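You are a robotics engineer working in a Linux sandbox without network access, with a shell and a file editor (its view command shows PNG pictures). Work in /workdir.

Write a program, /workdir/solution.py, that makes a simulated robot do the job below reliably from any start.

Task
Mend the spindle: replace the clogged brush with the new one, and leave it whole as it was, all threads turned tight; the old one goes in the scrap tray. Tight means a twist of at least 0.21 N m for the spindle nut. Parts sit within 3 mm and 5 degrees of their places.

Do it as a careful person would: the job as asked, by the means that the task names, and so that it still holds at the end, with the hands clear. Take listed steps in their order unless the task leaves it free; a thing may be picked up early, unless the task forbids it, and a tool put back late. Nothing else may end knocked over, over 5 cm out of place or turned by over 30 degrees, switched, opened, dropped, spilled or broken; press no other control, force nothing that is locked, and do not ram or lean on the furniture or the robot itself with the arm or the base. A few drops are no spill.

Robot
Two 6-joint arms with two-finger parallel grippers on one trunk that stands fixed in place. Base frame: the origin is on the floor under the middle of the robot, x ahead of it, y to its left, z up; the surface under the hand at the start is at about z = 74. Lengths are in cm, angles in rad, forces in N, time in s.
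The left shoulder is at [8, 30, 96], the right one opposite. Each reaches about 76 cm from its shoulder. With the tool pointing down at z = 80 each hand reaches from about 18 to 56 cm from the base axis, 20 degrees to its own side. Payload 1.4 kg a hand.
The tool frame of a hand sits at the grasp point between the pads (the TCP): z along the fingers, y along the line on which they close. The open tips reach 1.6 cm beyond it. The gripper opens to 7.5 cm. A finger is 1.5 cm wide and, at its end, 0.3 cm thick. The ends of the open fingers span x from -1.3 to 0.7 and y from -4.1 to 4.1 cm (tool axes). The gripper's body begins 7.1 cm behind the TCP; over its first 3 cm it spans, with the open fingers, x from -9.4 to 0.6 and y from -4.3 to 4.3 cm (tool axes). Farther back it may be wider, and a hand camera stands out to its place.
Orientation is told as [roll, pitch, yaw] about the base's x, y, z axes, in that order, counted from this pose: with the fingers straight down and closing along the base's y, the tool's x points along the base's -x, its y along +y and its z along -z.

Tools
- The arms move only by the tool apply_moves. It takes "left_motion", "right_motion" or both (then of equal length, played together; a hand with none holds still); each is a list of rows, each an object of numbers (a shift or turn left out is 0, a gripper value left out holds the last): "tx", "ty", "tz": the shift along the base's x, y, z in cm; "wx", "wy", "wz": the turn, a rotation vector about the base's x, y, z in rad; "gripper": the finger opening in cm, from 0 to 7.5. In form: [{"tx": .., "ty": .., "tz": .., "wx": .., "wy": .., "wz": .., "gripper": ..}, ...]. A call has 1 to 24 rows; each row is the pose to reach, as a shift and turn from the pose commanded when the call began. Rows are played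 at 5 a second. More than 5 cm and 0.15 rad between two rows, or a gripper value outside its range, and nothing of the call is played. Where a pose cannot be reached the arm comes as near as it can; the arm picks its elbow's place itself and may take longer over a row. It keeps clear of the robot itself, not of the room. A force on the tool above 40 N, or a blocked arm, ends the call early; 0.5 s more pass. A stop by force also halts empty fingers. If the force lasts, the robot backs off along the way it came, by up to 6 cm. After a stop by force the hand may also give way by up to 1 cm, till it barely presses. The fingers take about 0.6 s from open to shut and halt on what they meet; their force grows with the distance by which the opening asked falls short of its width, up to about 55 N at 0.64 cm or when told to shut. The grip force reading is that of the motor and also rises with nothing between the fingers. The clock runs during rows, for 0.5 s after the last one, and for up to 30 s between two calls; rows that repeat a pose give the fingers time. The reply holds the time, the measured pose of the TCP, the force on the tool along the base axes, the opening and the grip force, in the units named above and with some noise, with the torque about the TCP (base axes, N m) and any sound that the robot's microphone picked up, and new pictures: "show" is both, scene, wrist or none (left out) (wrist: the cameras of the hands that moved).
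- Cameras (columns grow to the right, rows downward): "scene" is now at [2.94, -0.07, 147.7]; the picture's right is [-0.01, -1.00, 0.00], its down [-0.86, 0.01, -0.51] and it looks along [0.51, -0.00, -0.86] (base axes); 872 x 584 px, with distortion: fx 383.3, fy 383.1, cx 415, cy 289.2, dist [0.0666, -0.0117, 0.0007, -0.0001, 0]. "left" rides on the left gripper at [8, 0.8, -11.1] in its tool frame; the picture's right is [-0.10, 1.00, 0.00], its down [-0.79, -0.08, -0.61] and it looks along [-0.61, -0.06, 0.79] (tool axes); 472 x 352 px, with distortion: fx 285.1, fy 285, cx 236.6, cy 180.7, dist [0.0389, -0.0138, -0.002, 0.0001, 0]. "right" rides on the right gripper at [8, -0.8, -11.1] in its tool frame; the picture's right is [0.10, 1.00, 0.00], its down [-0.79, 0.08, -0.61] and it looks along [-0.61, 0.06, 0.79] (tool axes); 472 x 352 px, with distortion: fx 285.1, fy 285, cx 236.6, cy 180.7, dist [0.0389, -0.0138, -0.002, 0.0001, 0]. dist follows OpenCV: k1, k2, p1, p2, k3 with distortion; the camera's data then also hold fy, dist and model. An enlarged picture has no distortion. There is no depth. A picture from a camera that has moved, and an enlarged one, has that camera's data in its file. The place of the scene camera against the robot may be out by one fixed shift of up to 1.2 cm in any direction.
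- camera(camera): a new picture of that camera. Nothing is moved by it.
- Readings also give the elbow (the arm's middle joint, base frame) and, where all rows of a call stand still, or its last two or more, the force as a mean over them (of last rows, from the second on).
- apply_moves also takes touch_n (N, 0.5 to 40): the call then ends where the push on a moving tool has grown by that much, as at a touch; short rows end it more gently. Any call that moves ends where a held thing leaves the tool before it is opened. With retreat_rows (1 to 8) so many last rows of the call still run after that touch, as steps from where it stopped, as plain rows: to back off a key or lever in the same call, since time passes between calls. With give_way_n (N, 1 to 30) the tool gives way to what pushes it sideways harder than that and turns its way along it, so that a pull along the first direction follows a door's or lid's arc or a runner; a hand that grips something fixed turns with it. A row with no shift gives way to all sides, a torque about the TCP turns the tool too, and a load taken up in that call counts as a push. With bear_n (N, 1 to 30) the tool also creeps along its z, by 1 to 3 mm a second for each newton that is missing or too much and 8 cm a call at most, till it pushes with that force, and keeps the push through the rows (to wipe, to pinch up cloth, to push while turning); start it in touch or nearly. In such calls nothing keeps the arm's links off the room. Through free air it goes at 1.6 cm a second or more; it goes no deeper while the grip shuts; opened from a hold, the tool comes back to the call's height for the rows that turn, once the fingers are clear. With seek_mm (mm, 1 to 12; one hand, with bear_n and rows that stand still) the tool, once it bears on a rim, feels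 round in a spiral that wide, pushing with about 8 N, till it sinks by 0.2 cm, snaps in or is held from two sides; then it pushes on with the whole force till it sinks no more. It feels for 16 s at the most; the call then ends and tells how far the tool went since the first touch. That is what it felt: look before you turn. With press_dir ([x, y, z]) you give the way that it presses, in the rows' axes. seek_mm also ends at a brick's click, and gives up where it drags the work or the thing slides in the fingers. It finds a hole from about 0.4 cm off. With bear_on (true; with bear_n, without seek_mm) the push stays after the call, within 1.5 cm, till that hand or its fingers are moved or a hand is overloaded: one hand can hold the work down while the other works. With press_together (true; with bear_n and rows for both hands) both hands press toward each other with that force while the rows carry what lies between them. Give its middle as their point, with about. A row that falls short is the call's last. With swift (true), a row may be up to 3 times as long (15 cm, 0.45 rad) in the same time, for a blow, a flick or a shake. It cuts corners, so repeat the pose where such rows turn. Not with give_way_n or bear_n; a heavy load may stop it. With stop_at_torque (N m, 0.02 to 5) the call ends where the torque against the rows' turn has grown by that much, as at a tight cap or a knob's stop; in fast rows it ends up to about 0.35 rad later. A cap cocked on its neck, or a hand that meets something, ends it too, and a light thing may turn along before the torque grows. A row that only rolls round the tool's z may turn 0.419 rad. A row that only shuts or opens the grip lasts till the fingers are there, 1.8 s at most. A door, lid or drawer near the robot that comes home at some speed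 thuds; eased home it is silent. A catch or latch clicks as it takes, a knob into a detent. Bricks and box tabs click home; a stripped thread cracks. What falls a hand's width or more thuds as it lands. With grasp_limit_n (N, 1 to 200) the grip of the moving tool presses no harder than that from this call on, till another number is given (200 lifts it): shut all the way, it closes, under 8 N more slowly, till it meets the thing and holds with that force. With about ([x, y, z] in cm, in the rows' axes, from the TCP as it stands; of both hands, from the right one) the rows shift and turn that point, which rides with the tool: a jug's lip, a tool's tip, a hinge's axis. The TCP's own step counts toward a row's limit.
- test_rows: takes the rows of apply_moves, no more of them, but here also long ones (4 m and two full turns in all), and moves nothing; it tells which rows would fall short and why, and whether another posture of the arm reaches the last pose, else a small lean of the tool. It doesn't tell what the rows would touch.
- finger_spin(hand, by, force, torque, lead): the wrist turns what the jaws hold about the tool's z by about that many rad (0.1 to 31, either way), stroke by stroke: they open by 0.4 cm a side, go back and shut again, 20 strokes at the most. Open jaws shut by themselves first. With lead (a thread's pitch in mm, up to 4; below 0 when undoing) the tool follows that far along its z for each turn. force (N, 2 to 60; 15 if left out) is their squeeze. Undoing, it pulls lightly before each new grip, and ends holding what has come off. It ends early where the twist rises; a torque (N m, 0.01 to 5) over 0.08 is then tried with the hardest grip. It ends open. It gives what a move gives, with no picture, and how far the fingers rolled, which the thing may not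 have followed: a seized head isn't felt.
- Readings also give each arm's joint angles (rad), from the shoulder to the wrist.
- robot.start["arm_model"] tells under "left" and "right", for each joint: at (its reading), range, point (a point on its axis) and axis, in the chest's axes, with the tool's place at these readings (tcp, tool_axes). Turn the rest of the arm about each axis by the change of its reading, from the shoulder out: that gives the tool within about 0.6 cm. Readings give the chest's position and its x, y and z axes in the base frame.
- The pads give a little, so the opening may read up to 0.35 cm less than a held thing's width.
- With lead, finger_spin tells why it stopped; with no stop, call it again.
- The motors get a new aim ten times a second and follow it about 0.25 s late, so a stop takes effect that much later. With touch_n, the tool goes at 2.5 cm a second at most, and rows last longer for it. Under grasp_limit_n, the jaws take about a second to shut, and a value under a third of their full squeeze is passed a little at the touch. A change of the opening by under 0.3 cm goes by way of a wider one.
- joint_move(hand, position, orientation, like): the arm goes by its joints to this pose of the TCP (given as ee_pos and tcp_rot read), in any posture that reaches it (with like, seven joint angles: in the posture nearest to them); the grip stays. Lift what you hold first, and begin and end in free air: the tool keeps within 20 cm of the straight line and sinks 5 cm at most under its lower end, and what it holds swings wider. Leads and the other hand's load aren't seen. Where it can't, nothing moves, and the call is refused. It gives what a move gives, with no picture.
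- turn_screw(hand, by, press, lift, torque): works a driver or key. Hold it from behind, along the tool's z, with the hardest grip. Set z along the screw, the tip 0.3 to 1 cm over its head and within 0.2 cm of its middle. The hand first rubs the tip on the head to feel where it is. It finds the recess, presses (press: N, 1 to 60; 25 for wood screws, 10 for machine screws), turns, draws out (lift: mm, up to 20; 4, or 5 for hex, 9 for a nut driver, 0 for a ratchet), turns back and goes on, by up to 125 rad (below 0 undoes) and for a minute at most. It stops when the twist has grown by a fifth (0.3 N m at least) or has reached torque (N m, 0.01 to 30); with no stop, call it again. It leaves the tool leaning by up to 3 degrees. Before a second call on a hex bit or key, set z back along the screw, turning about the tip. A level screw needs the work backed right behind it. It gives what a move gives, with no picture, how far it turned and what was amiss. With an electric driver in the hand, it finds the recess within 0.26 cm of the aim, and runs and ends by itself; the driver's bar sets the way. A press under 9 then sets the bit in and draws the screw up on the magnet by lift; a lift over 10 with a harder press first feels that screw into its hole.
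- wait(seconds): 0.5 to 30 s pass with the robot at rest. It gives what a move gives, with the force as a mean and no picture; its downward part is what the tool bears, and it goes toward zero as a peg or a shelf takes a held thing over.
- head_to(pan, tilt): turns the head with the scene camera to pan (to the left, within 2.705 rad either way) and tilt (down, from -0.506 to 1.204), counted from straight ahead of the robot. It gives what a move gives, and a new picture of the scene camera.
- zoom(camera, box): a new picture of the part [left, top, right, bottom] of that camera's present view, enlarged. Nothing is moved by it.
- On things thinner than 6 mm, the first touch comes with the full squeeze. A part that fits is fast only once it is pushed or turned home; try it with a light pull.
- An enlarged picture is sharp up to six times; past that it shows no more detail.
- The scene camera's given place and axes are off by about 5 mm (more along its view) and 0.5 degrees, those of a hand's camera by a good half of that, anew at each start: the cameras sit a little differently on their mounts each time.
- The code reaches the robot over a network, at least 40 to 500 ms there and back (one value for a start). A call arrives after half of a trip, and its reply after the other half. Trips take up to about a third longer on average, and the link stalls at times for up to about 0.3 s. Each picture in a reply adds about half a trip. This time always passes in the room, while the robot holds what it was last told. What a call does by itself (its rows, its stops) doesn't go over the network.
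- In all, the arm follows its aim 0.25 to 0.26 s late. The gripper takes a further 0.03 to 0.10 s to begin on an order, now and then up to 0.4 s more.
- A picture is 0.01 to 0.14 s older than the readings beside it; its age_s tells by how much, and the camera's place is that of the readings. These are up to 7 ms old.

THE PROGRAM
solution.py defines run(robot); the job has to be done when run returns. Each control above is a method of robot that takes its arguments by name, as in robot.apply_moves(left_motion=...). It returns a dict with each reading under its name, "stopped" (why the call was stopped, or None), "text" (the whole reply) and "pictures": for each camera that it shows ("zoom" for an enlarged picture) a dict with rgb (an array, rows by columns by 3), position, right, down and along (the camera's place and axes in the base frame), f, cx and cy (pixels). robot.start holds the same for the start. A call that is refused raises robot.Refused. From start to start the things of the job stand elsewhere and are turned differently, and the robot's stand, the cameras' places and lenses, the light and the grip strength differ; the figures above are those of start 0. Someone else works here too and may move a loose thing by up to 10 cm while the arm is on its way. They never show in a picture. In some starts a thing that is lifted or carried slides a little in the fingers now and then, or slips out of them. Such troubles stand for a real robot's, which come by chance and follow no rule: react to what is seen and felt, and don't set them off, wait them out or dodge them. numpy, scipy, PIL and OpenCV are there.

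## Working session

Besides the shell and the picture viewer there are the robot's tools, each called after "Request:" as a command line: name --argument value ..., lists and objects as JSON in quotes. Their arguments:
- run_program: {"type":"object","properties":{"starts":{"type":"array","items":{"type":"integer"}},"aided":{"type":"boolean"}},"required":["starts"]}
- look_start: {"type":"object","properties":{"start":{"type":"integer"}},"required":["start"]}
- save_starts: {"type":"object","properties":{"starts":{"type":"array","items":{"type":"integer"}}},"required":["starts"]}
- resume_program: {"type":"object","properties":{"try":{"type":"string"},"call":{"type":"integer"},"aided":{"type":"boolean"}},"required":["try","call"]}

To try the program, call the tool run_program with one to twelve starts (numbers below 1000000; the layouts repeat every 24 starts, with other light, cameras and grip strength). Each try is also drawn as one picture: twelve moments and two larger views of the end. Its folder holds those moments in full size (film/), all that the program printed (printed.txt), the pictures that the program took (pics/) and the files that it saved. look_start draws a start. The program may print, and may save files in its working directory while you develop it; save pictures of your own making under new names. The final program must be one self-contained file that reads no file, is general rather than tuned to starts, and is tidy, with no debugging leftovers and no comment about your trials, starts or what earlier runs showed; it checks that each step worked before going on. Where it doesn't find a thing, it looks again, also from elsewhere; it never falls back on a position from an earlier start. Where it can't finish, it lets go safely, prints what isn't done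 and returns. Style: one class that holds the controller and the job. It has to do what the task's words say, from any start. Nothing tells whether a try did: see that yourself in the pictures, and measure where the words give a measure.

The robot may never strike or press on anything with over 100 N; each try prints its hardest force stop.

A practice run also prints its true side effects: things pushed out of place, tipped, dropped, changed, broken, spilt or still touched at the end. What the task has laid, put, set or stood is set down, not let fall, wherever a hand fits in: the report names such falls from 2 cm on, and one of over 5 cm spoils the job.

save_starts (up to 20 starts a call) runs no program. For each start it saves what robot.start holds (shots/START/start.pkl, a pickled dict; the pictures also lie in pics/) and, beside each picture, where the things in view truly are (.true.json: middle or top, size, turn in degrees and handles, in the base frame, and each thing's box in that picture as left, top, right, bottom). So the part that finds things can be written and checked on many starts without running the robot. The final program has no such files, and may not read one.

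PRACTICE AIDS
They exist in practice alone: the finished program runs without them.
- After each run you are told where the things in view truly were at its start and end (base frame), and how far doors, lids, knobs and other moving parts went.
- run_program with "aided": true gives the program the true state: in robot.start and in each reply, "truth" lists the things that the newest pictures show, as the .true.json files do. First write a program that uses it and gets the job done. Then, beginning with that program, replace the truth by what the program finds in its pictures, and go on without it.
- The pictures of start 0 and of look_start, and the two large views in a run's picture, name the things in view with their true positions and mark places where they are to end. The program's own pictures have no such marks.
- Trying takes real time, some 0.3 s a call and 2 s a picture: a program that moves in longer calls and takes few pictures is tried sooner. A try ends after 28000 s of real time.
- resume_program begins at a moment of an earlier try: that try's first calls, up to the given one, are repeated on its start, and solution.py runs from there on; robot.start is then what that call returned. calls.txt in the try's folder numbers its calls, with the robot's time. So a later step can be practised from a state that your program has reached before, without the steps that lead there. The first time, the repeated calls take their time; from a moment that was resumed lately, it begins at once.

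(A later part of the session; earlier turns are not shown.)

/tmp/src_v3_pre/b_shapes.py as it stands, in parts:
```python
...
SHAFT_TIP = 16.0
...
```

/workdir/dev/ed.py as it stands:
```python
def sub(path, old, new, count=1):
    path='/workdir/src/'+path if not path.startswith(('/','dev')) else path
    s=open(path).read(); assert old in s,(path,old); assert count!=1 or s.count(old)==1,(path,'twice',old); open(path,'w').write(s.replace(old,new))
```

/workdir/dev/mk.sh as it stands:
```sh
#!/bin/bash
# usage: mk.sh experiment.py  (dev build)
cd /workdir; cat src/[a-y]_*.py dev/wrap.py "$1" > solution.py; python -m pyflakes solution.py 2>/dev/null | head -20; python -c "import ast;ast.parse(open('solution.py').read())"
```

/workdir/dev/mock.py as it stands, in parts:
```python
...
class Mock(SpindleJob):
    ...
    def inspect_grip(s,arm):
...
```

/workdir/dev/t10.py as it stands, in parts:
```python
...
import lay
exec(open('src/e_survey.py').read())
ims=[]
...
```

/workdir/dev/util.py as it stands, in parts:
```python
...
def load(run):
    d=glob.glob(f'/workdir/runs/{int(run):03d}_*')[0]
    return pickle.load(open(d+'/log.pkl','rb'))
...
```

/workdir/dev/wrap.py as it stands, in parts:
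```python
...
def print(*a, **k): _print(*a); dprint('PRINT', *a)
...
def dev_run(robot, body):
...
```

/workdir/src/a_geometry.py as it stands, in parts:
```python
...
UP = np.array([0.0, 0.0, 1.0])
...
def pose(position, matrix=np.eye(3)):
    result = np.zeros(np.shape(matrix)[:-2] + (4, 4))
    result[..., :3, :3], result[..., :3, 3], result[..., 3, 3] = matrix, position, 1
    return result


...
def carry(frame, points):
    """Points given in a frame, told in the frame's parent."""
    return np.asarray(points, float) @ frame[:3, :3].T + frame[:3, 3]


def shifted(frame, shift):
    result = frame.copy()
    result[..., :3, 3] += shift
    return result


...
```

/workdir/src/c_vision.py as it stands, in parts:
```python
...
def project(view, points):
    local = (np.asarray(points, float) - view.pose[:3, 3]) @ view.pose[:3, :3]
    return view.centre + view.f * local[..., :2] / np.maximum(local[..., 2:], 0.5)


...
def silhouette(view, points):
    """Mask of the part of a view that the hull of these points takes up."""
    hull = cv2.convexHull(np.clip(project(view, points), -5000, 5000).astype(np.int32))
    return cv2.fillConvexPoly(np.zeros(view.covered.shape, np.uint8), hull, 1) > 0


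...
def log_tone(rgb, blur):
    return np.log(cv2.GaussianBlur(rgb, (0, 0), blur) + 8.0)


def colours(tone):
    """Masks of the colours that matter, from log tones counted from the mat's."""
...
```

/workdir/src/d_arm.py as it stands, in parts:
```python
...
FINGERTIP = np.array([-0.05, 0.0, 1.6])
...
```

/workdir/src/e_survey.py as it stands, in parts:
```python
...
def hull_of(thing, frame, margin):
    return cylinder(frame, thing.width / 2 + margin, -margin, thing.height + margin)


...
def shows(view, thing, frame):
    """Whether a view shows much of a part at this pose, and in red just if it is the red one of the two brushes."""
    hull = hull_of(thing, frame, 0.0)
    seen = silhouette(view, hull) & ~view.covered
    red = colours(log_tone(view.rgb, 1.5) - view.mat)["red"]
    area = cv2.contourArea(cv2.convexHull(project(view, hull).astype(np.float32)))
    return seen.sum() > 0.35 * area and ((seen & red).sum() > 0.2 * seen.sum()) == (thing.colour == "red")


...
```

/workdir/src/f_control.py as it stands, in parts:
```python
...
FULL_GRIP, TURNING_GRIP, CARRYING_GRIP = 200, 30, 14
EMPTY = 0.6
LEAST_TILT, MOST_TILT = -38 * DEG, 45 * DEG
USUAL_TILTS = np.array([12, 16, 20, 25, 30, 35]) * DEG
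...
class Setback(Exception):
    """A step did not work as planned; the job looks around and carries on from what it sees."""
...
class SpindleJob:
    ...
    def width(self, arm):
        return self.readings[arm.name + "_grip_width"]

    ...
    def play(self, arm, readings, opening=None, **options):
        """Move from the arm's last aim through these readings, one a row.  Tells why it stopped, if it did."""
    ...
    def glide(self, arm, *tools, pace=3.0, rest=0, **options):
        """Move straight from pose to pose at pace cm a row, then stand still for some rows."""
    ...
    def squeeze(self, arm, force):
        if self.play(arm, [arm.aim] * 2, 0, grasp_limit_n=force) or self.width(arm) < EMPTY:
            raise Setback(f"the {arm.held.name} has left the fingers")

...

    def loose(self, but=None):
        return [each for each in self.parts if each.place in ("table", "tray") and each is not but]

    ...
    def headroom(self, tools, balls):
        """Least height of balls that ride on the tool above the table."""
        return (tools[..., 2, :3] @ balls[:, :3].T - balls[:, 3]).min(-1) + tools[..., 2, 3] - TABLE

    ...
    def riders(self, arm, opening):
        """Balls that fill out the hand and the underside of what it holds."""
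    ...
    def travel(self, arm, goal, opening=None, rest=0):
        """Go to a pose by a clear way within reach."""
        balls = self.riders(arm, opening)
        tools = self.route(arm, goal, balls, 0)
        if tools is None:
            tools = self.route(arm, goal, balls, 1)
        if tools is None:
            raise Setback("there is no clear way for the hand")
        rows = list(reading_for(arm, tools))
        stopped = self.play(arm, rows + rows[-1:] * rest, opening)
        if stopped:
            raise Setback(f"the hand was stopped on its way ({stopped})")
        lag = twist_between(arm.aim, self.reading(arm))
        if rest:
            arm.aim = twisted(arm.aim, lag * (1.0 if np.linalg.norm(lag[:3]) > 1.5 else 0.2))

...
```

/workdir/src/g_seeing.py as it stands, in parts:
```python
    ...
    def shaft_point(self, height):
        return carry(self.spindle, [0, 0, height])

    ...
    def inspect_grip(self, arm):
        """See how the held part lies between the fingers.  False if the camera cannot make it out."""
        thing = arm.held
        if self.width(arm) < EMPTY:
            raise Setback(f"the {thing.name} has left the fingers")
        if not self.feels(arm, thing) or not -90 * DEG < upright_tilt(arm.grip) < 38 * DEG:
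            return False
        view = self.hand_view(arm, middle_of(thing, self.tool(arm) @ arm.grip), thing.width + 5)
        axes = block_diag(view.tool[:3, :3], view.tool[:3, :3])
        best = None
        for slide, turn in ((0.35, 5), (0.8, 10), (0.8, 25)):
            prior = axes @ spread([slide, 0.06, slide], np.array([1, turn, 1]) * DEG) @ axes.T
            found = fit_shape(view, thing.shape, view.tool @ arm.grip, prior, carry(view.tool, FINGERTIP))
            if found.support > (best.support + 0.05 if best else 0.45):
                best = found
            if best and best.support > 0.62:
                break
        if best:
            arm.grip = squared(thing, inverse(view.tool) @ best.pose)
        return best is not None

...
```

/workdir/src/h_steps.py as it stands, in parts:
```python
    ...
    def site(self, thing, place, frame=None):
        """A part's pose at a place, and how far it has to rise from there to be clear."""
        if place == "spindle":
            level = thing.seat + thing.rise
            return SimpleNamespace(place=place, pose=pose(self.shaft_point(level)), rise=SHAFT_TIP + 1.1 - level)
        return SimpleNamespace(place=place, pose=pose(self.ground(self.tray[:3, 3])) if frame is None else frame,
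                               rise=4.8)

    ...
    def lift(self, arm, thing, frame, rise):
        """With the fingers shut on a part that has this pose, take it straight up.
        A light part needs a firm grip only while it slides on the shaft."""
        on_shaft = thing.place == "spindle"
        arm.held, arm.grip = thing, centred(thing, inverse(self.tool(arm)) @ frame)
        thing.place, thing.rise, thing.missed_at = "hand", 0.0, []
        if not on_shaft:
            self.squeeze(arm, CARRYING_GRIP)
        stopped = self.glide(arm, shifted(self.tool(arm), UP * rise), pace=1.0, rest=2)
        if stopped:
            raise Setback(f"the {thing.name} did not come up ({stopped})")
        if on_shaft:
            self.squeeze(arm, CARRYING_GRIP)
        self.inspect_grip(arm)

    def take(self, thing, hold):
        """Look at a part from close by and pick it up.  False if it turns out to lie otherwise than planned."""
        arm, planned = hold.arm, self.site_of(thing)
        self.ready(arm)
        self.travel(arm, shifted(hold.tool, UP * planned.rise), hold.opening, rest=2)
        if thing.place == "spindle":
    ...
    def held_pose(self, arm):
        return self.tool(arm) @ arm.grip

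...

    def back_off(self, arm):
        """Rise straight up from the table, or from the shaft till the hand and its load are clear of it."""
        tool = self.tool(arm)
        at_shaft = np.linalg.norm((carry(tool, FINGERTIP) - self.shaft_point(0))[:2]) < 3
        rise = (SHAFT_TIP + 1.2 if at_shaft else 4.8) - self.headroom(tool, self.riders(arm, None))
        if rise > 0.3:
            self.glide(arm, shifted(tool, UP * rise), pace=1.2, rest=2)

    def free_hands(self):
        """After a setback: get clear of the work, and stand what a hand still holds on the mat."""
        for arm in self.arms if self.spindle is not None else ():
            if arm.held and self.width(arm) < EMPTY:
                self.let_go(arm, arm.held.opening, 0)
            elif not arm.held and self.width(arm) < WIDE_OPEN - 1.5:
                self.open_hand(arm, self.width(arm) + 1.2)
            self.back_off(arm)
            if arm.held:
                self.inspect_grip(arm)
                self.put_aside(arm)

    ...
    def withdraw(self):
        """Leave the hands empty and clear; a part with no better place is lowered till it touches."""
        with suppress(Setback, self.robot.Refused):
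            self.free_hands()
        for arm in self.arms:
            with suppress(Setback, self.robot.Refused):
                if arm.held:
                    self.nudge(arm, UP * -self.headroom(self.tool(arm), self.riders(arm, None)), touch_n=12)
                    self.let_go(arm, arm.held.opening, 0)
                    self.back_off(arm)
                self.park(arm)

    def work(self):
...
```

View /workdir/view/a.png

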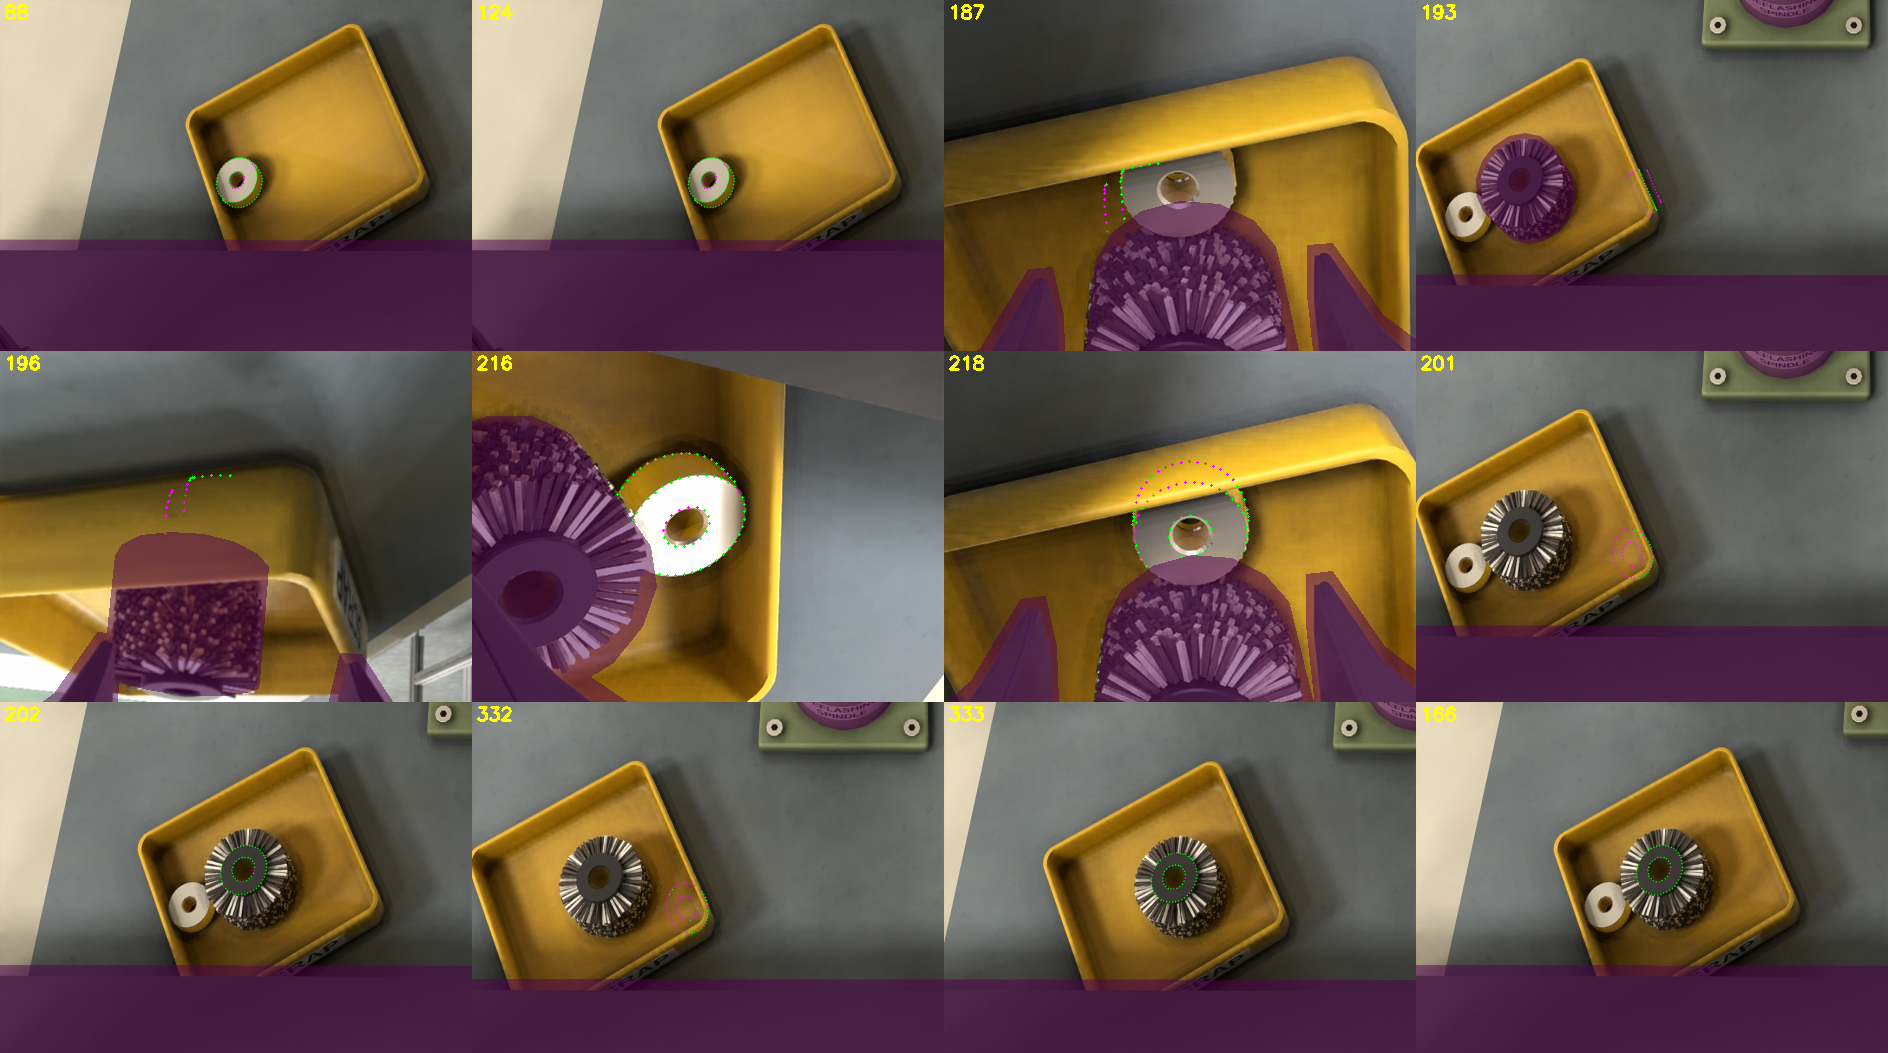

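```bash
cd /workdir && cat dev/ed.py && python - <<'E'
import sys; sys.path.insert(0,'dev')
from ed import sub
sub('e_survey','''    """Whether a view shows much of a part at this pose, and in red just if it is the red one of the two brushes."""
    hull = hull_of(thing, frame, 0.0)
    seen = silhouette(view, hull) & ~view.covered
    red = colours(log_tone(view.rgb, 1.5) - view.mat)["red"]
    area = cv2.contourArea(cv2.convexHull(project(view, hull).astype(np.float32)))
    return seen.sum() > 0.35 * area and ((seen & red).sum() > 0.2 * seen.sum()) == (thing.colour == "red")
''','''    """Whether a view shows much of a part at this pose, in its own colour; only the new brush is red."""
    hull = hull_of(thing, frame, 0.0)
    seen = silhouette(view, hull) & ~view.covered
    if seen.sum() <= 0.35 * cv2.contourArea(cv2.convexHull(project(view, hull).astype(np.float32))):
        return False
    masks = colours(log_tone(view.rgb, 1.5) - view.mat)
    return masks[thing.colour][seen].mean() > 0.12 and (masks["red"][seen].mean() > 0.2) == (thing.colour == "red")
''')
sub('f_control','''        if self.play(arm, [arm.aim] * 2, 0, grasp_limit_n=force) or self.width(arm) < EMPTY:
''','''        if self.play(arm, [arm.aim] * 2, 0, grasp_limit_n=force) or self.is_empty(arm):
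''')
sub('f_control','''    def loose(self, but=None):''','''    def is_empty(self, arm):
        """Whether the fingers have shut on nothing, or only on the shaft."""
        return self.width(arm) < (1.5 if self.around_shaft(arm) else 0.6)

    def lowest(self, arm):
        """The height above the table of the lowest point of the hand and its load."""
        return self.headroom(self.tool(arm), self.riders(arm, None))

    def around_shaft(self, arm):
        """Whether the fingers or their load are not yet clear above the shaft."""
        aside = (carry(self.tool(arm), FINGERTIP) - self.shaft_point(0))[:2]
        return np.linalg.norm(aside) < 3 and self.lowest(arm) < SHAFT_TIP + 0.5

    def back_off(self, arm):
        """Rise straight up till the hand and its load are clear of the shaft, or of the table."""
        rise = (SHAFT_TIP + 1.4 if self.around_shaft(arm) else 4.8) - self.lowest(arm)
        if rise > 0.5:
            self.glide(arm, shifted(self.tool(arm), UP * rise), pace=1.2, rest=2)

    def loose(self, but=None):''')
sub('f_control','''EMPTY = 0.6
''','')
sub('f_control','''        """Go to a pose by a clear way within reach."""
        balls''','''        """Go to a pose by a clear way within reach."""
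        self.back_off(arm)
        if self.around_shaft(arm):
            raise Setback("the hand does not come clear of the shaft")
        balls''')
sub('g_seeing','''        if self.width(arm) < EMPTY:''','''        if self.is_empty(arm):''')
sub('h_steps','''            if arm.held and self.width(arm) < EMPTY:''','''            if arm.held and self.is_empty(arm):''')
sub('h_steps','''    def back_off(self, arm):
        """Rise straight up from the table, or from the shaft till the hand and its load are clear of it."""
        tool = self.tool(arm)
        at_shaft = np.linalg.norm((carry(tool, FINGERTIP) - self.shaft_point(0))[:2]) < 3
        rise = (SHAFT_TIP + 1.2 if at_shaft else 4.8) - self.headroom(tool, self.riders(arm, None))
        if rise > 0.3:
            self.glide(arm, shifted(tool, UP * rise), pace=1.2, rest=2)

''','')
sub('h_steps','''UP * -self.headroom(self.tool(arm), self.riders(arm, None)), touch_n=12)''','''UP * -self.lowest(arm), touch_n=12)''')
sub('h_steps','''        """A part's pose at a place, and how far it has to rise from there to be clear."""
        if place == "spindle":
            level = thing.seat + thing.rise
            return SimpleNamespace(place=place, pose=pose(self.shaft_point(level)), rise=SHAFT_TIP + 1.1 - level)
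''','''        """A part's pose at a place, and how far it has to rise from there to be clear, even if it slides a little."""
        if place == "spindle":
            level, clear = thing.seat + thing.rise, SHAFT_TIP + 0.8 + 0.3 * thing.height
            return SimpleNamespace(place=place, pose=pose(self.shaft_point(level)), rise=clear - level)
''')
sub('h_steps','''        if on_shaft:
            self.squeeze(arm, CARRYING_GRIP)
        self.inspect_grip(arm)
''','''        self.inspect_grip(arm)
        if self.around_shaft(arm):
            self.back_off(arm)
            self.inspect_grip(arm)
        if on_shaft:
            self.squeeze(arm, CARRYING_GRIP)
''')
E
grep -n EMPTY src/*.py dev/mock.py dev/wrap.py; sed -n 1,200p dev/mock.py
```

```text
def sub(path, old, new, count=1):
    path='/workdir/src/'+path if not path.startswith(('/','dev')) else path
    s=open(path).read(); assert old in s,(path,old); assert count!=1 or s.count(old)==1,(path,'twice',old); open(path,'w').write(s.replace(old,new))
src/f_control.py:8:EMPTY = 0.6
src/f_control.py:120:        if self.play(arm, [arm.aim] * 2, 0, grasp_limit_n=force) or self.width(arm) < EMPTY:
src/g_seeing.py:102:        if self.width(arm) < EMPTY:
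src/h_steps.py:417:            if arm.held and self.width(arm) < EMPTY:
# planning-only mock: ideal arms, vision replaced by a true state.  usage: mock.py [drop=name:seed] starts...
import sys; sys.path.insert(0,'/workdir/dev')
from t2 import und
from util import *
import time, lay, traceback
exec(''.join(open(f).read() for f in sorted(glob.glob('/workdir/src/[a-y]_*.py'))))
class Fake:
    class Refused(Exception): pass
    def __init__(s,i):
        s.start=pickle.load(open(f'/workdir/shots/{i}/start.pkl','rb')); s.t=0; s.path=[]
        s.T={h:pose(s.start[h+'_ee_pos'],about(2,s.start[h+'_tcp_rot'][2])@about(1,s.start[h+'_tcp_rot'][1])@about(0,s.start[h+'_tcp_rot'][0])@FINGERS_DOWN) for h in('left','right')}; s.w=dict(left=7.5,right=7.5)
    def apply_moves(s,left_motion=None,right_motion=None,swift=False,**k):
        h='left' if left_motion else 'right'; rows=left_motion or right_motion; assert 1<=len(rows)<=24
        P=[s.T[h]]+[twisted(s.T[h],np.array([r[k] for k in 'tx ty tz wx wy wz'.split()])) for r in rows]
        for a,b in zip(P,P[1:]):
            d=twist_between(a,b); m=3 if swift else 1
            assert np.linalg.norm(d[:3])<=5*m and np.linalg.norm(d[3:])<=.15*m,d
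        arm=[a for a in s.job.arms if a.name==h][0]; sl=posture(arm.base,np.array(P[1:])).slack.min()
        if sl<-0.01: s.notes.append('slack %.2f in %s'%(sl,sys._getframe(3).f_code.co_name))
        s.T[h]=P[-1]; s.t+=.2*len(rows)+.8; s.path+=[(h,p,arm.held and arm.held.name) for p in P[1:]]
        if rows[0].get('gripper'): s.w[h]=rows[0]['gripper']
        e=Rotation.from_matrix(P[-1][:3,:3]@FINGERS_DOWN).as_euler('xyz')
        return {h+'_ee_pos':P[-1][:3,3],h+'_tcp_rot':e,h+'_grip_width':s.w[h],h+'_wrist_torque':[0,0,.5],'stopped':None}
short=lambda t:t.name.split()[-1 if 'brush' not in t.name else 0]
class Mock(SpindleJob):
    drop=None
    def note(s,x): s.robot.notes.append(x)
    def learn_mount(s,arm): arm.mount_known=True; arm.mat=1
    def hand_view(s,arm,*a,**k): return SimpleNamespace(tool=s.tool(arm),reading=s.reading(arm),covered=np.zeros((2,2),bool),pose=np.eye(4),f=1,centre=np.zeros(2))
    def head_view(s,*a): pass
    def sight_spindle(s,arm,view,but=None): add_sighting(arm,view.reading,np.eye(6)*100,np.zeros(6)); return SimpleNamespace(now=s.spindle)
    def see_tray(s,*a): return True
    def mat_is_bare(s,*a): return True
    def inspect_grip(s,arm):
        if s.drop and arm.held.name.split()[0]==s.drop[0]:
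            t=arm.held; rng=np.random.default_rng(s.drop[1]+s.i*100); s.drop=None
            tip=rng.choice([0,0,np.pi/2,np.pi if t is s.nut else 0]); side=rng.integers(3)
            while True:
                d=rng.uniform(-1,1,2)*[12,16]
                if side: k=rng.integers(2); d[k]=np.sign(d[k])*(SPINDLE.plate[k]+t.width/2+.05); d[1-k]=rng.uniform(-5,5)
                p=s.shaft_point(0)+np.r_[d,0]
                if (abs(d)>np.array(SPINDLE.plate[:2])+t.width/2).any() and not behind(s.leaflet,np.array([3,0,147]),-8)[int((p[0]-18)/CELL),int((p[1]+48)/CELL)] and np.linalg.norm(p-s.tray[:3,3])>11 and all(np.linalg.norm(p-x.pose[:3,3])>5.5 for x in s.loose()): break
            h=rng.uniform(-3,3); s.true[t.name]=resting(t,p,h,tip); s.note('DROP %s at %s tip %.0f head %.0f'%(short(t),d.round(1),tip/DEG,h/DEG))
            t.place='lost'; s.open_hand(arm,4); raise Setback('dropped')
        return True
    def shut_hand(s,arm,thing,force): s.robot.w[arm.name]=thing.width; s.play(arm,[arm.aim]*3)
    def see_on_shaft(s,arm,thing,*r): thing.place,thing.rise='spindle',r[0]; return True
    def see_loose(s,look,thing,point):
        thing.pose=s.true[thing.name]; thing.place='tray' if s.in_tray(thing.pose[:3,3]) else 'table'; return True
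    def lift(s,arm,thing,*a):
        s.pick='%s %s t%.0f w%.1f z%.1f'%(arm.name[0].upper(),short(thing),np.arctan2(np.hypot(*s.tool(arm)[:2,2])*np.sign(s.tool(arm)[:2,2]@about(2,s.hand_heading(arm))[:2,0]),-s.tool(arm)[2,2])/DEG,s.op,carry(s.tool(arm),FINGERTIP)[2]-74); super().lift(arm,thing,*a)
    def take(s,thing,hold): s.op=hold.opening; return super().take(thing,hold)
    op=0
    def let_go(s,arm,*a):
        t=arm.held; H=s.held_pose(arm); m=middle_of(t,H); tip=np.arccos(np.clip(H[2,2],-1,1)); at=m[2]>80
        s.note('%s s%.2f->%s%s'%(s.pick,s.slack(arm,np.array([s.tool(arm),shifted(s.tool(arm),UP*3)])).min(),'shaft' if at else 'tray' if s.in_tray(m) else (m-s.shaft_point(0))[:2].round(),' tip%.0f'%(tip/DEG) if tip>.02 else ''))
        s.true[t.name]=resting(t,s.ground(m),np.arctan2(-H[1,2],-H[0,2]),0 if tip<.65 else np.pi/2 if tip<2.2 else np.pi); super().let_go(arm,*a)
    def survey(s):
        for arm in s.arms: s.learn_mount(arm); s.park(arm)
        if s.spindle is None:
            v=make_view(und(s.robot.start['pictures']['scene']),camera_pose(s.robot.start['pictures']['scene']),None); v.mat=mat_tone(v,np.hypot(MAP_X-38,MAP_Y/2)<14)
            v=without(v, [(x, y, STAND_TOP - 0.5) for x in (5, STAND_EDGE) for y in (-45, 45)])
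            flat=colour_map(v); s.leaflet=find_leaflet(flat); s.free_mat=flat.masks['mat']&~behind(s.leaflet,flat.eye,0); d=lay.truth(s.i)
            for k,x in lay.truth((s.i+24)%48 if (s.i+24)%48<40 else s.i).items(): d.setdefault(k,x)
            g=lambda n:np.r_[d[n]['centre'][:2],74]
            s.spindle=pose(g('spindle nut')); s.tray=pose(g('scrap tray'),about(2,d['scrap tray']['yaw']*DEG)); s.true={'new brush':pose(g('new brush'))}
        for t in s.parts:
            if t.place!='spindle': s.see_loose(None,t,None)
    def go_round(s):
        try: return super().go_round()
        except Setback as e:
            if str(e)!='dropped': s.note('SETBACK %s in %s'%(e,[f.name for f in traceback.extract_tb(e.__traceback__)][2:]))
            raise
def mock(i,drop=None):
    r=Fake(i); r.notes=[]; j=r.job=Mock(r); j.i=i; j.drop=drop; t=time.time(); j.work()
    return r,time.time()-t,j.next_step() is None
if __name__=='__main__':
    _p=print; print=lambda *a:None; drop=None
    for a in sys.argv[1:]:
        if a.startswith('drop='): drop=(a[5:].split(':')[0],int(a.split(':')[1])); continue
        r,t,ok=mock(int(a),drop); _p(a,'OK' if ok else 'FAIL','cpu %.0f sim %.0f'%(t,r.t),' | '.join(r.notes),flush=True)Traceback (most recent call last):
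  File "<stdin>", line 3, in <module>
  File "/workdir/dev/ed.py", line 3, in sub
    s=open(path).read(); assert old in s,(path,old); assert count!=1 or s.count(old)==1,(path,'twice',old); open(path,'w').write(s.replace(old,new))
      ~~~~^^^^^^
FileNotFoundError: [Errno 2] No such file or directory: '/workdir/src/e_survey'
```

```bash
cd /workdir && cat > dev/ed.py <<'E'
def sub(path, old, new, count=1):
    path='/workdir/src/'+path.replace('.py','')+'.py' if not path.startswith(('/','dev')) else path
    s=open(path).read(); assert old in s,(path,old); assert count!=1 or s.count(old)==1,(path,'twice',old); open(path,'w').write(s.replace(old,new))
E
python - <<'E'
import sys; sys.path.insert(0,'dev')
from ed import sub
sub('e_survey','''    """Whether a view shows much of a part at this pose, and in red just if it is the red one of the two brushes."""
    hull = hull_of(thing, frame, 0.0)
    seen = silhouette(view, hull) & ~view.covered
    red = colours(log_tone(view.rgb, 1.5) - view.mat)["red"]
    area = cv2.contourArea(cv2.convexHull(project(view, hull).astype(np.float32)))
    return seen.sum() > 0.35 * area and ((seen & red).sum() > 0.2 * seen.sum()) == (thing.colour == "red")
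''','''    """Whether a view shows much of a part at this pose, in its own colour; only the new brush is red."""
    hull = hull_of(thing, frame, 0.0)
    seen = silhouette(view, hull) & ~view.covered
    if seen.sum() <= 0.35 * cv2.contourArea(cv2.convexHull(project(view, hull).astype(np.float32))):
        return False
    masks = colours(log_tone(view.rgb, 1.5) - view.mat)
    return masks[thing.colour][seen].mean() > 0.12 and (masks["red"][seen].mean() > 0.2) == (thing.colour == "red")
''')
sub('f_control','''        if self.play(arm, [arm.aim] * 2, 0, grasp_limit_n=force) or self.width(arm) < EMPTY:
''','''        if self.play(arm, [arm.aim] * 2, 0, grasp_limit_n=force) or self.is_empty(arm):
''')
sub('f_control','''    def loose(self, but=None):''','''    def is_empty(self, arm):
        """Whether the fingers have shut on nothing, or only on the shaft."""
        return self.width(arm) < (1.5 if self.around_shaft(arm) else 0.6)

    def lowest(self, arm):
        """The height above the table of the lowest point of the hand and its load."""
        return self.headroom(self.tool(arm), self.riders(arm, None))

    def around_shaft(self, arm):
        """Whether the fingers or their load are not yet clear above the shaft."""
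        aside = (carry(self.tool(arm), FINGERTIP) - self.shaft_point(0))[:2]
        return np.linalg.norm(aside) < 3 and self.lowest(arm) < SHAFT_TIP + 0.5

    def back_off(self, arm):
        """Rise straight up till the hand and its load are clear of the shaft, or of the table."""
        rise = (SHAFT_TIP + 1.4 if self.around_shaft(arm) else 4.8) - self.lowest(arm)
        if rise > 0.5:
            self.glide(arm, shifted(self.tool(arm), UP * rise), pace=1.2, rest=2)

    def loose(self, but=None):''')
sub('f_control','''EMPTY = 0.6
''','')
sub('f_control','''        """Go to a pose by a clear way within reach."""
        balls''','''        """Go to a pose by a clear way within reach."""
        self.back_off(arm)
        if self.around_shaft(arm):
            raise Setback("the hand does not come clear of the shaft")
        balls''')
sub('g_seeing','''        if self.width(arm) < EMPTY:''','''        if self.is_empty(arm):''')
sub('h_steps','''            if arm.held and self.width(arm) < EMPTY:''','''            if arm.held and self.is_empty(arm):''')
sub('h_steps','''    def back_off(self, arm):
        """Rise straight up from the table, or from the shaft till the hand and its load are clear of it."""
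        tool = self.tool(arm)
        at_shaft = np.linalg.norm((carry(tool, FINGERTIP) - self.shaft_point(0))[:2]) < 3
        rise = (SHAFT_TIP + 1.2 if at_shaft else 4.8) - self.headroom(tool, self.riders(arm, None))
        if rise > 0.3:
            self.glide(arm, shifted(tool, UP * rise), pace=1.2, rest=2)

''','')
sub('h_steps','''UP * -self.headroom(self.tool(arm), self.riders(arm, None)), touch_n=12)''','''UP * -self.lowest(arm), touch_n=12)''')
sub('h_steps','''        """A part's pose at a place, and how far it has to rise from there to be clear."""
        if place == "spindle":
            level = thing.seat + thing.rise
            return SimpleNamespace(place=place, pose=pose(self.shaft_point(level)), rise=SHAFT_TIP + 1.1 - level)
''','''        """A part's pose at a place, and how far it has to rise from there to be clear, even if it slides a little."""
        if place == "spindle":
            level, clear = thing.seat + thing.rise, SHAFT_TIP + 0.8 + 0.3 * thing.height
            return SimpleNamespace(place=place, pose=pose(self.shaft_point(level)), rise=clear - level)
''')
sub('h_steps','''        if on_shaft:
            self.squeeze(arm, CARRYING_GRIP)
        self.inspect_grip(arm)
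''','''        self.inspect_grip(arm)
        if self.around_shaft(arm):
            self.back_off(arm)
            self.inspect_grip(arm)
        if on_shaft:
            self.squeeze(arm, CARRYING_GRIP)
''')
E
grep -n EMPTY src/*.py; (python dev/mock.py $(seq 0 11) > /tmp/m1 & python dev/mock.py $(seq 12 23) > /tmp/m2; wait); cat /tmp/m1 /tmp/m2 | cut -c1-330
```

```text
0 OK cpu 5 sim 458 R nut t12 w0.0 z16.4 s0.26->[-0. 10.] | R flange t12 w6.7 z13.4 s0.43->[  8. -12.] | L clogged t25 w7.5 z10.4 s0.73->tray | R new t12 w7.5 z1.2 s0.47->shaft | R flange t12 w6.7 z0.2 s0.36->shaft | R nut t12 w5.3 z0.4 s0.28->shaft
1 OK cpu 5 sim 470 R nut t20 w0.0 z16.4 s0.69->[  2. -13.] | L flange t16 w6.7 z13.4 s0.61->[ 2. 13.] | R clogged t16 w7.5 z10.4 s0.34->tray | R new t16 w7.5 z1.2 s0.47->shaft | L flange t16 w6.7 z0.2 s0.24->shaft | R nut t16 w5.3 z0.4 s0.27->shaft
2 OK cpu 4 sim 437 L nut t20 w0.0 z16.4 s0.17->[  1. -13.] | L flange t16 w6.7 z13.4 s0.79->[-11.   1.] | L clogged t16 w7.5 z10.4 s0.71->tray | L new t16 w7.5 z1.2 s0.47->shaft | L flange t16 w6.7 z0.2 s0.35->shaft | L nut t20 w5.3 z0.4 s0.43->shaft
3 OK cpu 4 sim 437 R nut t12 w0.0 z16.4 s0.69->[ -1. -13.] | R flange t12 w6.7 z13.4 s0.24->[ 7. 13.] | R clogged t12 w7.5 z10.4 s0.33->tray | R new t12 w7.5 z1.2 s0.63->shaft | R flange t12 w6.7 z0.2 s0.52->shaft | R nut t12 w5.3 z0.4 s0.44->shaft
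4 OK cpu 4 sim 436 R nut t12 w0.0 z16.4 s0.63->[  2. -12.] | R flange t20 w6.7 z13.4 s0.19->[ 4. 12.] | R clogged t16 w7.5 z10.4 s0.31->tray | R new t12 w7.5 z1.2 s0.47->shaft | R flange t20 w6.7 z0.2 s0.61->shaft | R nut t12 w5.3 z0.4 s0.27->shaft
5 OK cpu 4 sim 447 L nut t25 w0.0 z16.4 s0.55->[ 8. 13.] | L flange t16 w6.7 z13.4 s0.69->[-12.  -1.] | L clogged t20 w7.5 z10.4 s0.67->tray | L new t20 w7.5 z1.2 s0.54->shaft | L flange t16 w6.7 z0.2 s0.24->shaft | L nut t16 w5.3 z0.4 s0.16->shaft
6 OK cpu 5 sim 457 R nut t16 w0.0 z16.4 s0.74->[ -7. -10.] | R flange t12 w6.7 z13.4 s0.61->[-11.   2.] | L clogged t12 w7.5 z10.4 s0.75->tray | R new t16 w7.5 z1.2 s0.51->shaft | R flange t12 w6.7 z0.2 s0.23->shaft | R nut t12 w5.3 z0.4 s0.14->shaft
7 OK cpu 5 sim 461 L nut t12 w0.0 z16.4 s0.77->[ 1. 12.] | L flange t12 w6.7 z13.4 s0.27->[  1. -12.] | R clogged t16 w7.5 z10.4 s0.23->tray | R new t16 w7.5 z1.2 s0.52->shaft | L flange t12 w6.7 z0.2 s0.44->shaft | L nut t12 w5.3 z0.4 s0.36->shaft
8 OK cpu 4 sim 437 R nut t12 w0.0 z16.4 s0.43->[  8. -12.] | R flange t20 w6.7 z13.4 s0.19->[ 4. 12.] | R clogged t12 w7.5 z10.4 s0.48->tray | R new t12 w7.5 z1.2 s0.47->shaft | R flange t20 w6.7 z0.2 s0.61->shaft | R nut t12 w5.3 z0.4 s0.28->shaft
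9 OK cpu 4 sim 439 L nut t20 w0.0 z16.4 s0.58->[ 3. 13.] | L flange t16 w6.7 z13.4 s0.27->[ -1. -11.] | L clogged t16 w7.5 z10.4 s0.55->tray | L new t16 w7.5 z1.2 s0.47->shaft | L flange t16 w6.7 z0.2 s0.35->shaft | L nut t16 w5.3 z0.4 s0.26->shaft
10 OK cpu 5 sim 478 L nut t25 w0.0 z16.4 s0.77->[-2. 13.] | R flange t16 w6.7 z13.4 s0.45->[  8. -13.] | R clogged t16 w7.5 z10.4 s0.59->tray | L new t20 w7.5 z1.2 s0.54->shaft | R flange t16 w6.7 z0.2 s0.36->shaft | L nut t16 w5.3 z0.4 s0.16->shaft
11 OK cpu 5 sim 459 L nut t12 w0.0 z16.4 s0.26->[  1. -12.] | L flange t12 w6.7 z13.4 s0.52->[ 9. 10.] | L clogged t12 w7.5 z10.4 s0.68->tray | R new t16 w7.5 z1.2 s0.51->shaft | L flange t12 w6.7 z0.2 s0.44->shaft | L nut t12 w5.3 z0.4 s0.36->shaft
12 OK cpu 5 sim 469 L nut t25 w0.0 z16.4 s0.72->[ 2. 13.] | L flange t20 w6.7 z13.4 s0.17->[ -4. -13.] | L clogged t16 w7.5 z10.4 s0.61->tray | R new t16 w7.5 z1.2 s0.47->shaft | R flange t16 w6.7 z0.2 s0.35->shaft | L nut t16 w5.3 z0.4 s0.16->shaft
13 OK cpu 4 sim 436 R nut t12 w0.0 z16.4 s0.74->[  3. -12.] | R flange t12 w6.7 z13.4 s0.76->[-11.   2.] | R clogged t16 w7.5 z10.4 s0.31->tray | R new t12 w7.5 z1.2 s0.58->shaft | R flange t12 w6.7 z0.2 s0.47->shaft | R nut t12 w5.3 z0.4 s0.39->shaft
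14 OK cpu 4 sim 439 R nut t16 w0.0 z16.4 s0.56->[  7. -12.] | R flange t12 w6.7 z13.4 s0.81->[ -7. -10.] | R clogged t16 w7.5 z10.4 s0.36->tray | R new t16 w7.5 z1.2 s0.52->shaft | R flange t12 w6.7 z0.2 s0.23->shaft | R nut t12 w5.3 z0.4 s0.14->shaft
15 OK cpu 5 sim 471 R nut t20 w0.0 z16.4 s0.71->[  2. -15.] | L flange t16 w6.7 z13.4 s0.54->[ 6. 17.] | R clogged t16 w7.5 z10.4 s0.28->tray | R new t16 w7.5 z1.2 s0.47->shaft | L flange t16 w6.7 z0.2 s0.24->shaft | R nut t16 w5.3 z0.4 s0.27->shaft
16 OK cpu 4 sim 438 L nut t12 w0.0 z16.4 s0.24->[10.  8.] | L flange t16 w6.7 z13.4 s0.18->[ -0. -12.] | L clogged t12 w7.5 z10.4 s0.68->tray | L new t12 w7.5 z1.2 s0.44->shaft | L flange t16 w6.7 z0.2 s0.46->shaft | L nut t12 w5.3 z0.4 s0.23->shaft
17 OK cpu 4 sim 437 L nut t20 w0.0 z16.4 s0.76->[-11.   1.] | L flange t16 w6.7 z13.4 s0.74->[-9. 11.] | L clogged t16 w7.5 z10.4 s0.59->tray | L new t16 w7.5 z1.2 s0.46->shaft | L flange t16 w6.7 z0.2 s0.35->shaft | L nut t16 w5.3 z0.4 s0.26->shaft
18 OK cpu 5 sim 457 R nut t12 w0.0 z16.4 s0.75->[  1. -13.] | R flange t12 w6.7 z13.4 s0.49->[  9. -11.] | R clogged t12 w7.5 z10.4 s0.60->tray | L new t12 w7.5 z1.2 s0.46->shaft | R flange t12 w6.7 z0.2 s0.39->shaft | R nut t12 w5.3 z0.4 s0.31->shaft
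19 OK cpu 6 sim 481 L nut t20 w0.0 z16.4 s0.35->[ -1. -11.] | L flange t16 w6.7 z13.4 s0.79->[-11.   1.] | L clogged t16 w7.5 z10.4 s0.73->tray | R new t12 w7.5 z1.2 s0.53->[-9. -9.] | L new t16 w7.5 z1.2 s0.47->shaft | L flange t16 w6.7 z0.2 s0.35->shaft | L nut t16 w5.3 z0.4 s0.26->shaft
20 OK cpu 4 sim 438 L nut t20 w0.0 z16.4 s0.76->[-11.   1.] | L flange t25 w6.7 z13.4 s0.23->[  3. -13.] | L clogged t16 w7.5 z10.4 s0.69->tray | L new t16 w7.5 z1.2 s0.47->shaft | L flange t25 w6.7 z0.2 s0.70->shaft | L nut t16 w5.3 z0.4 s0.26->shaft
21 OK cpu 5 sim 504 R nut t25 w0.0 z16.4 s0.66->[  2. -12.] | R flange t20 w6.7 z13.4 s0.59->[  6. -20.] | L clogged t12 w7.5 z10.4 s0.79->tray | L new t12 w7.5 z1.2 s0.44->shaft | R flange t20 w6.7 z0.2 s0.24->shaft | R nut t20 w5.3 z0.4 s0.16->shaft
22 OK cpu 4 sim 438 R nut t12 w0.0 z16.4 s0.64->[  2. -14.] | R flange t12 w6.7 z13.4 s0.40->[  8. -10.] | R clogged t16 w7.5 z10.4 s0.25->tray | R new t12 w7.5 z1.2 s0.47->shaft | R flange t12 w6.7 z0.2 s0.36->shaft | R nut t12 w5.3 z0.4 s0.28->shaft
23 OK cpu 4 sim 437 R nut t12 w0.0 z16.4 s0.43->[  8. -12.] | R flange t16 w6.7 z13.4 s0.17->[ 2. 12.] | R clogged t12 w7.5 z10.4 s0.75->tray | R new t12 w7.5 z1.2 s0.47->shaft | R flange t16 w6.7 z0.2 s0.49->shaft | R nut t12 w5.3 z0.4 s0.28->shaft
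```

```bash
cd /workdir && cat > dev/drop.py <<'E'
class Dropper(SpindleJob):
    def setup(s):
        s.rng = np.random.default_rng(int(np.asarray(s.readings['pictures']['scene']['rgb']).sum()))
        s.victim, s.nth = [(s.nut, 1), (s.nut, 1), (s.nut, 2), (s.nut, 2), (s.flange, 1), (s.flange, 2), (s.old, 1), (s.new, 1)][s.rng.integers(8)]
        s.count = 0
        return s
    def play(s, arm, readings, opening=None, **o):
        if arm.held is not None and arm.held is s.victim and sys._getframe(1).f_code.co_name == 'travel':
            s.count += 1
            if s.count == s.nth:
                k = max(1, int((len(readings) - 2) * s.rng.uniform(.15, .85)))
                super().play(arm, readings[:k]); w = s.width(arm)
                print('DEV drop', arm.held.name, s.nth, (s.held_pose(arm)[:3, 3] - s.spindle[:3, 3]).round(1))
                super().play(arm, list(readings[k:k + 1]) * 3, min(7.5, w + 1.5)); super().play(arm, [arm.aim] * 3, 0)
                return 'dropped for practice'
        return super().play(arm, readings, opening, **o)
def run(robot): dev_run(robot, lambda r: Dropper(r).setup().work())
E
dev/mk.sh dev/drop.py
```

```text
(no output)
```

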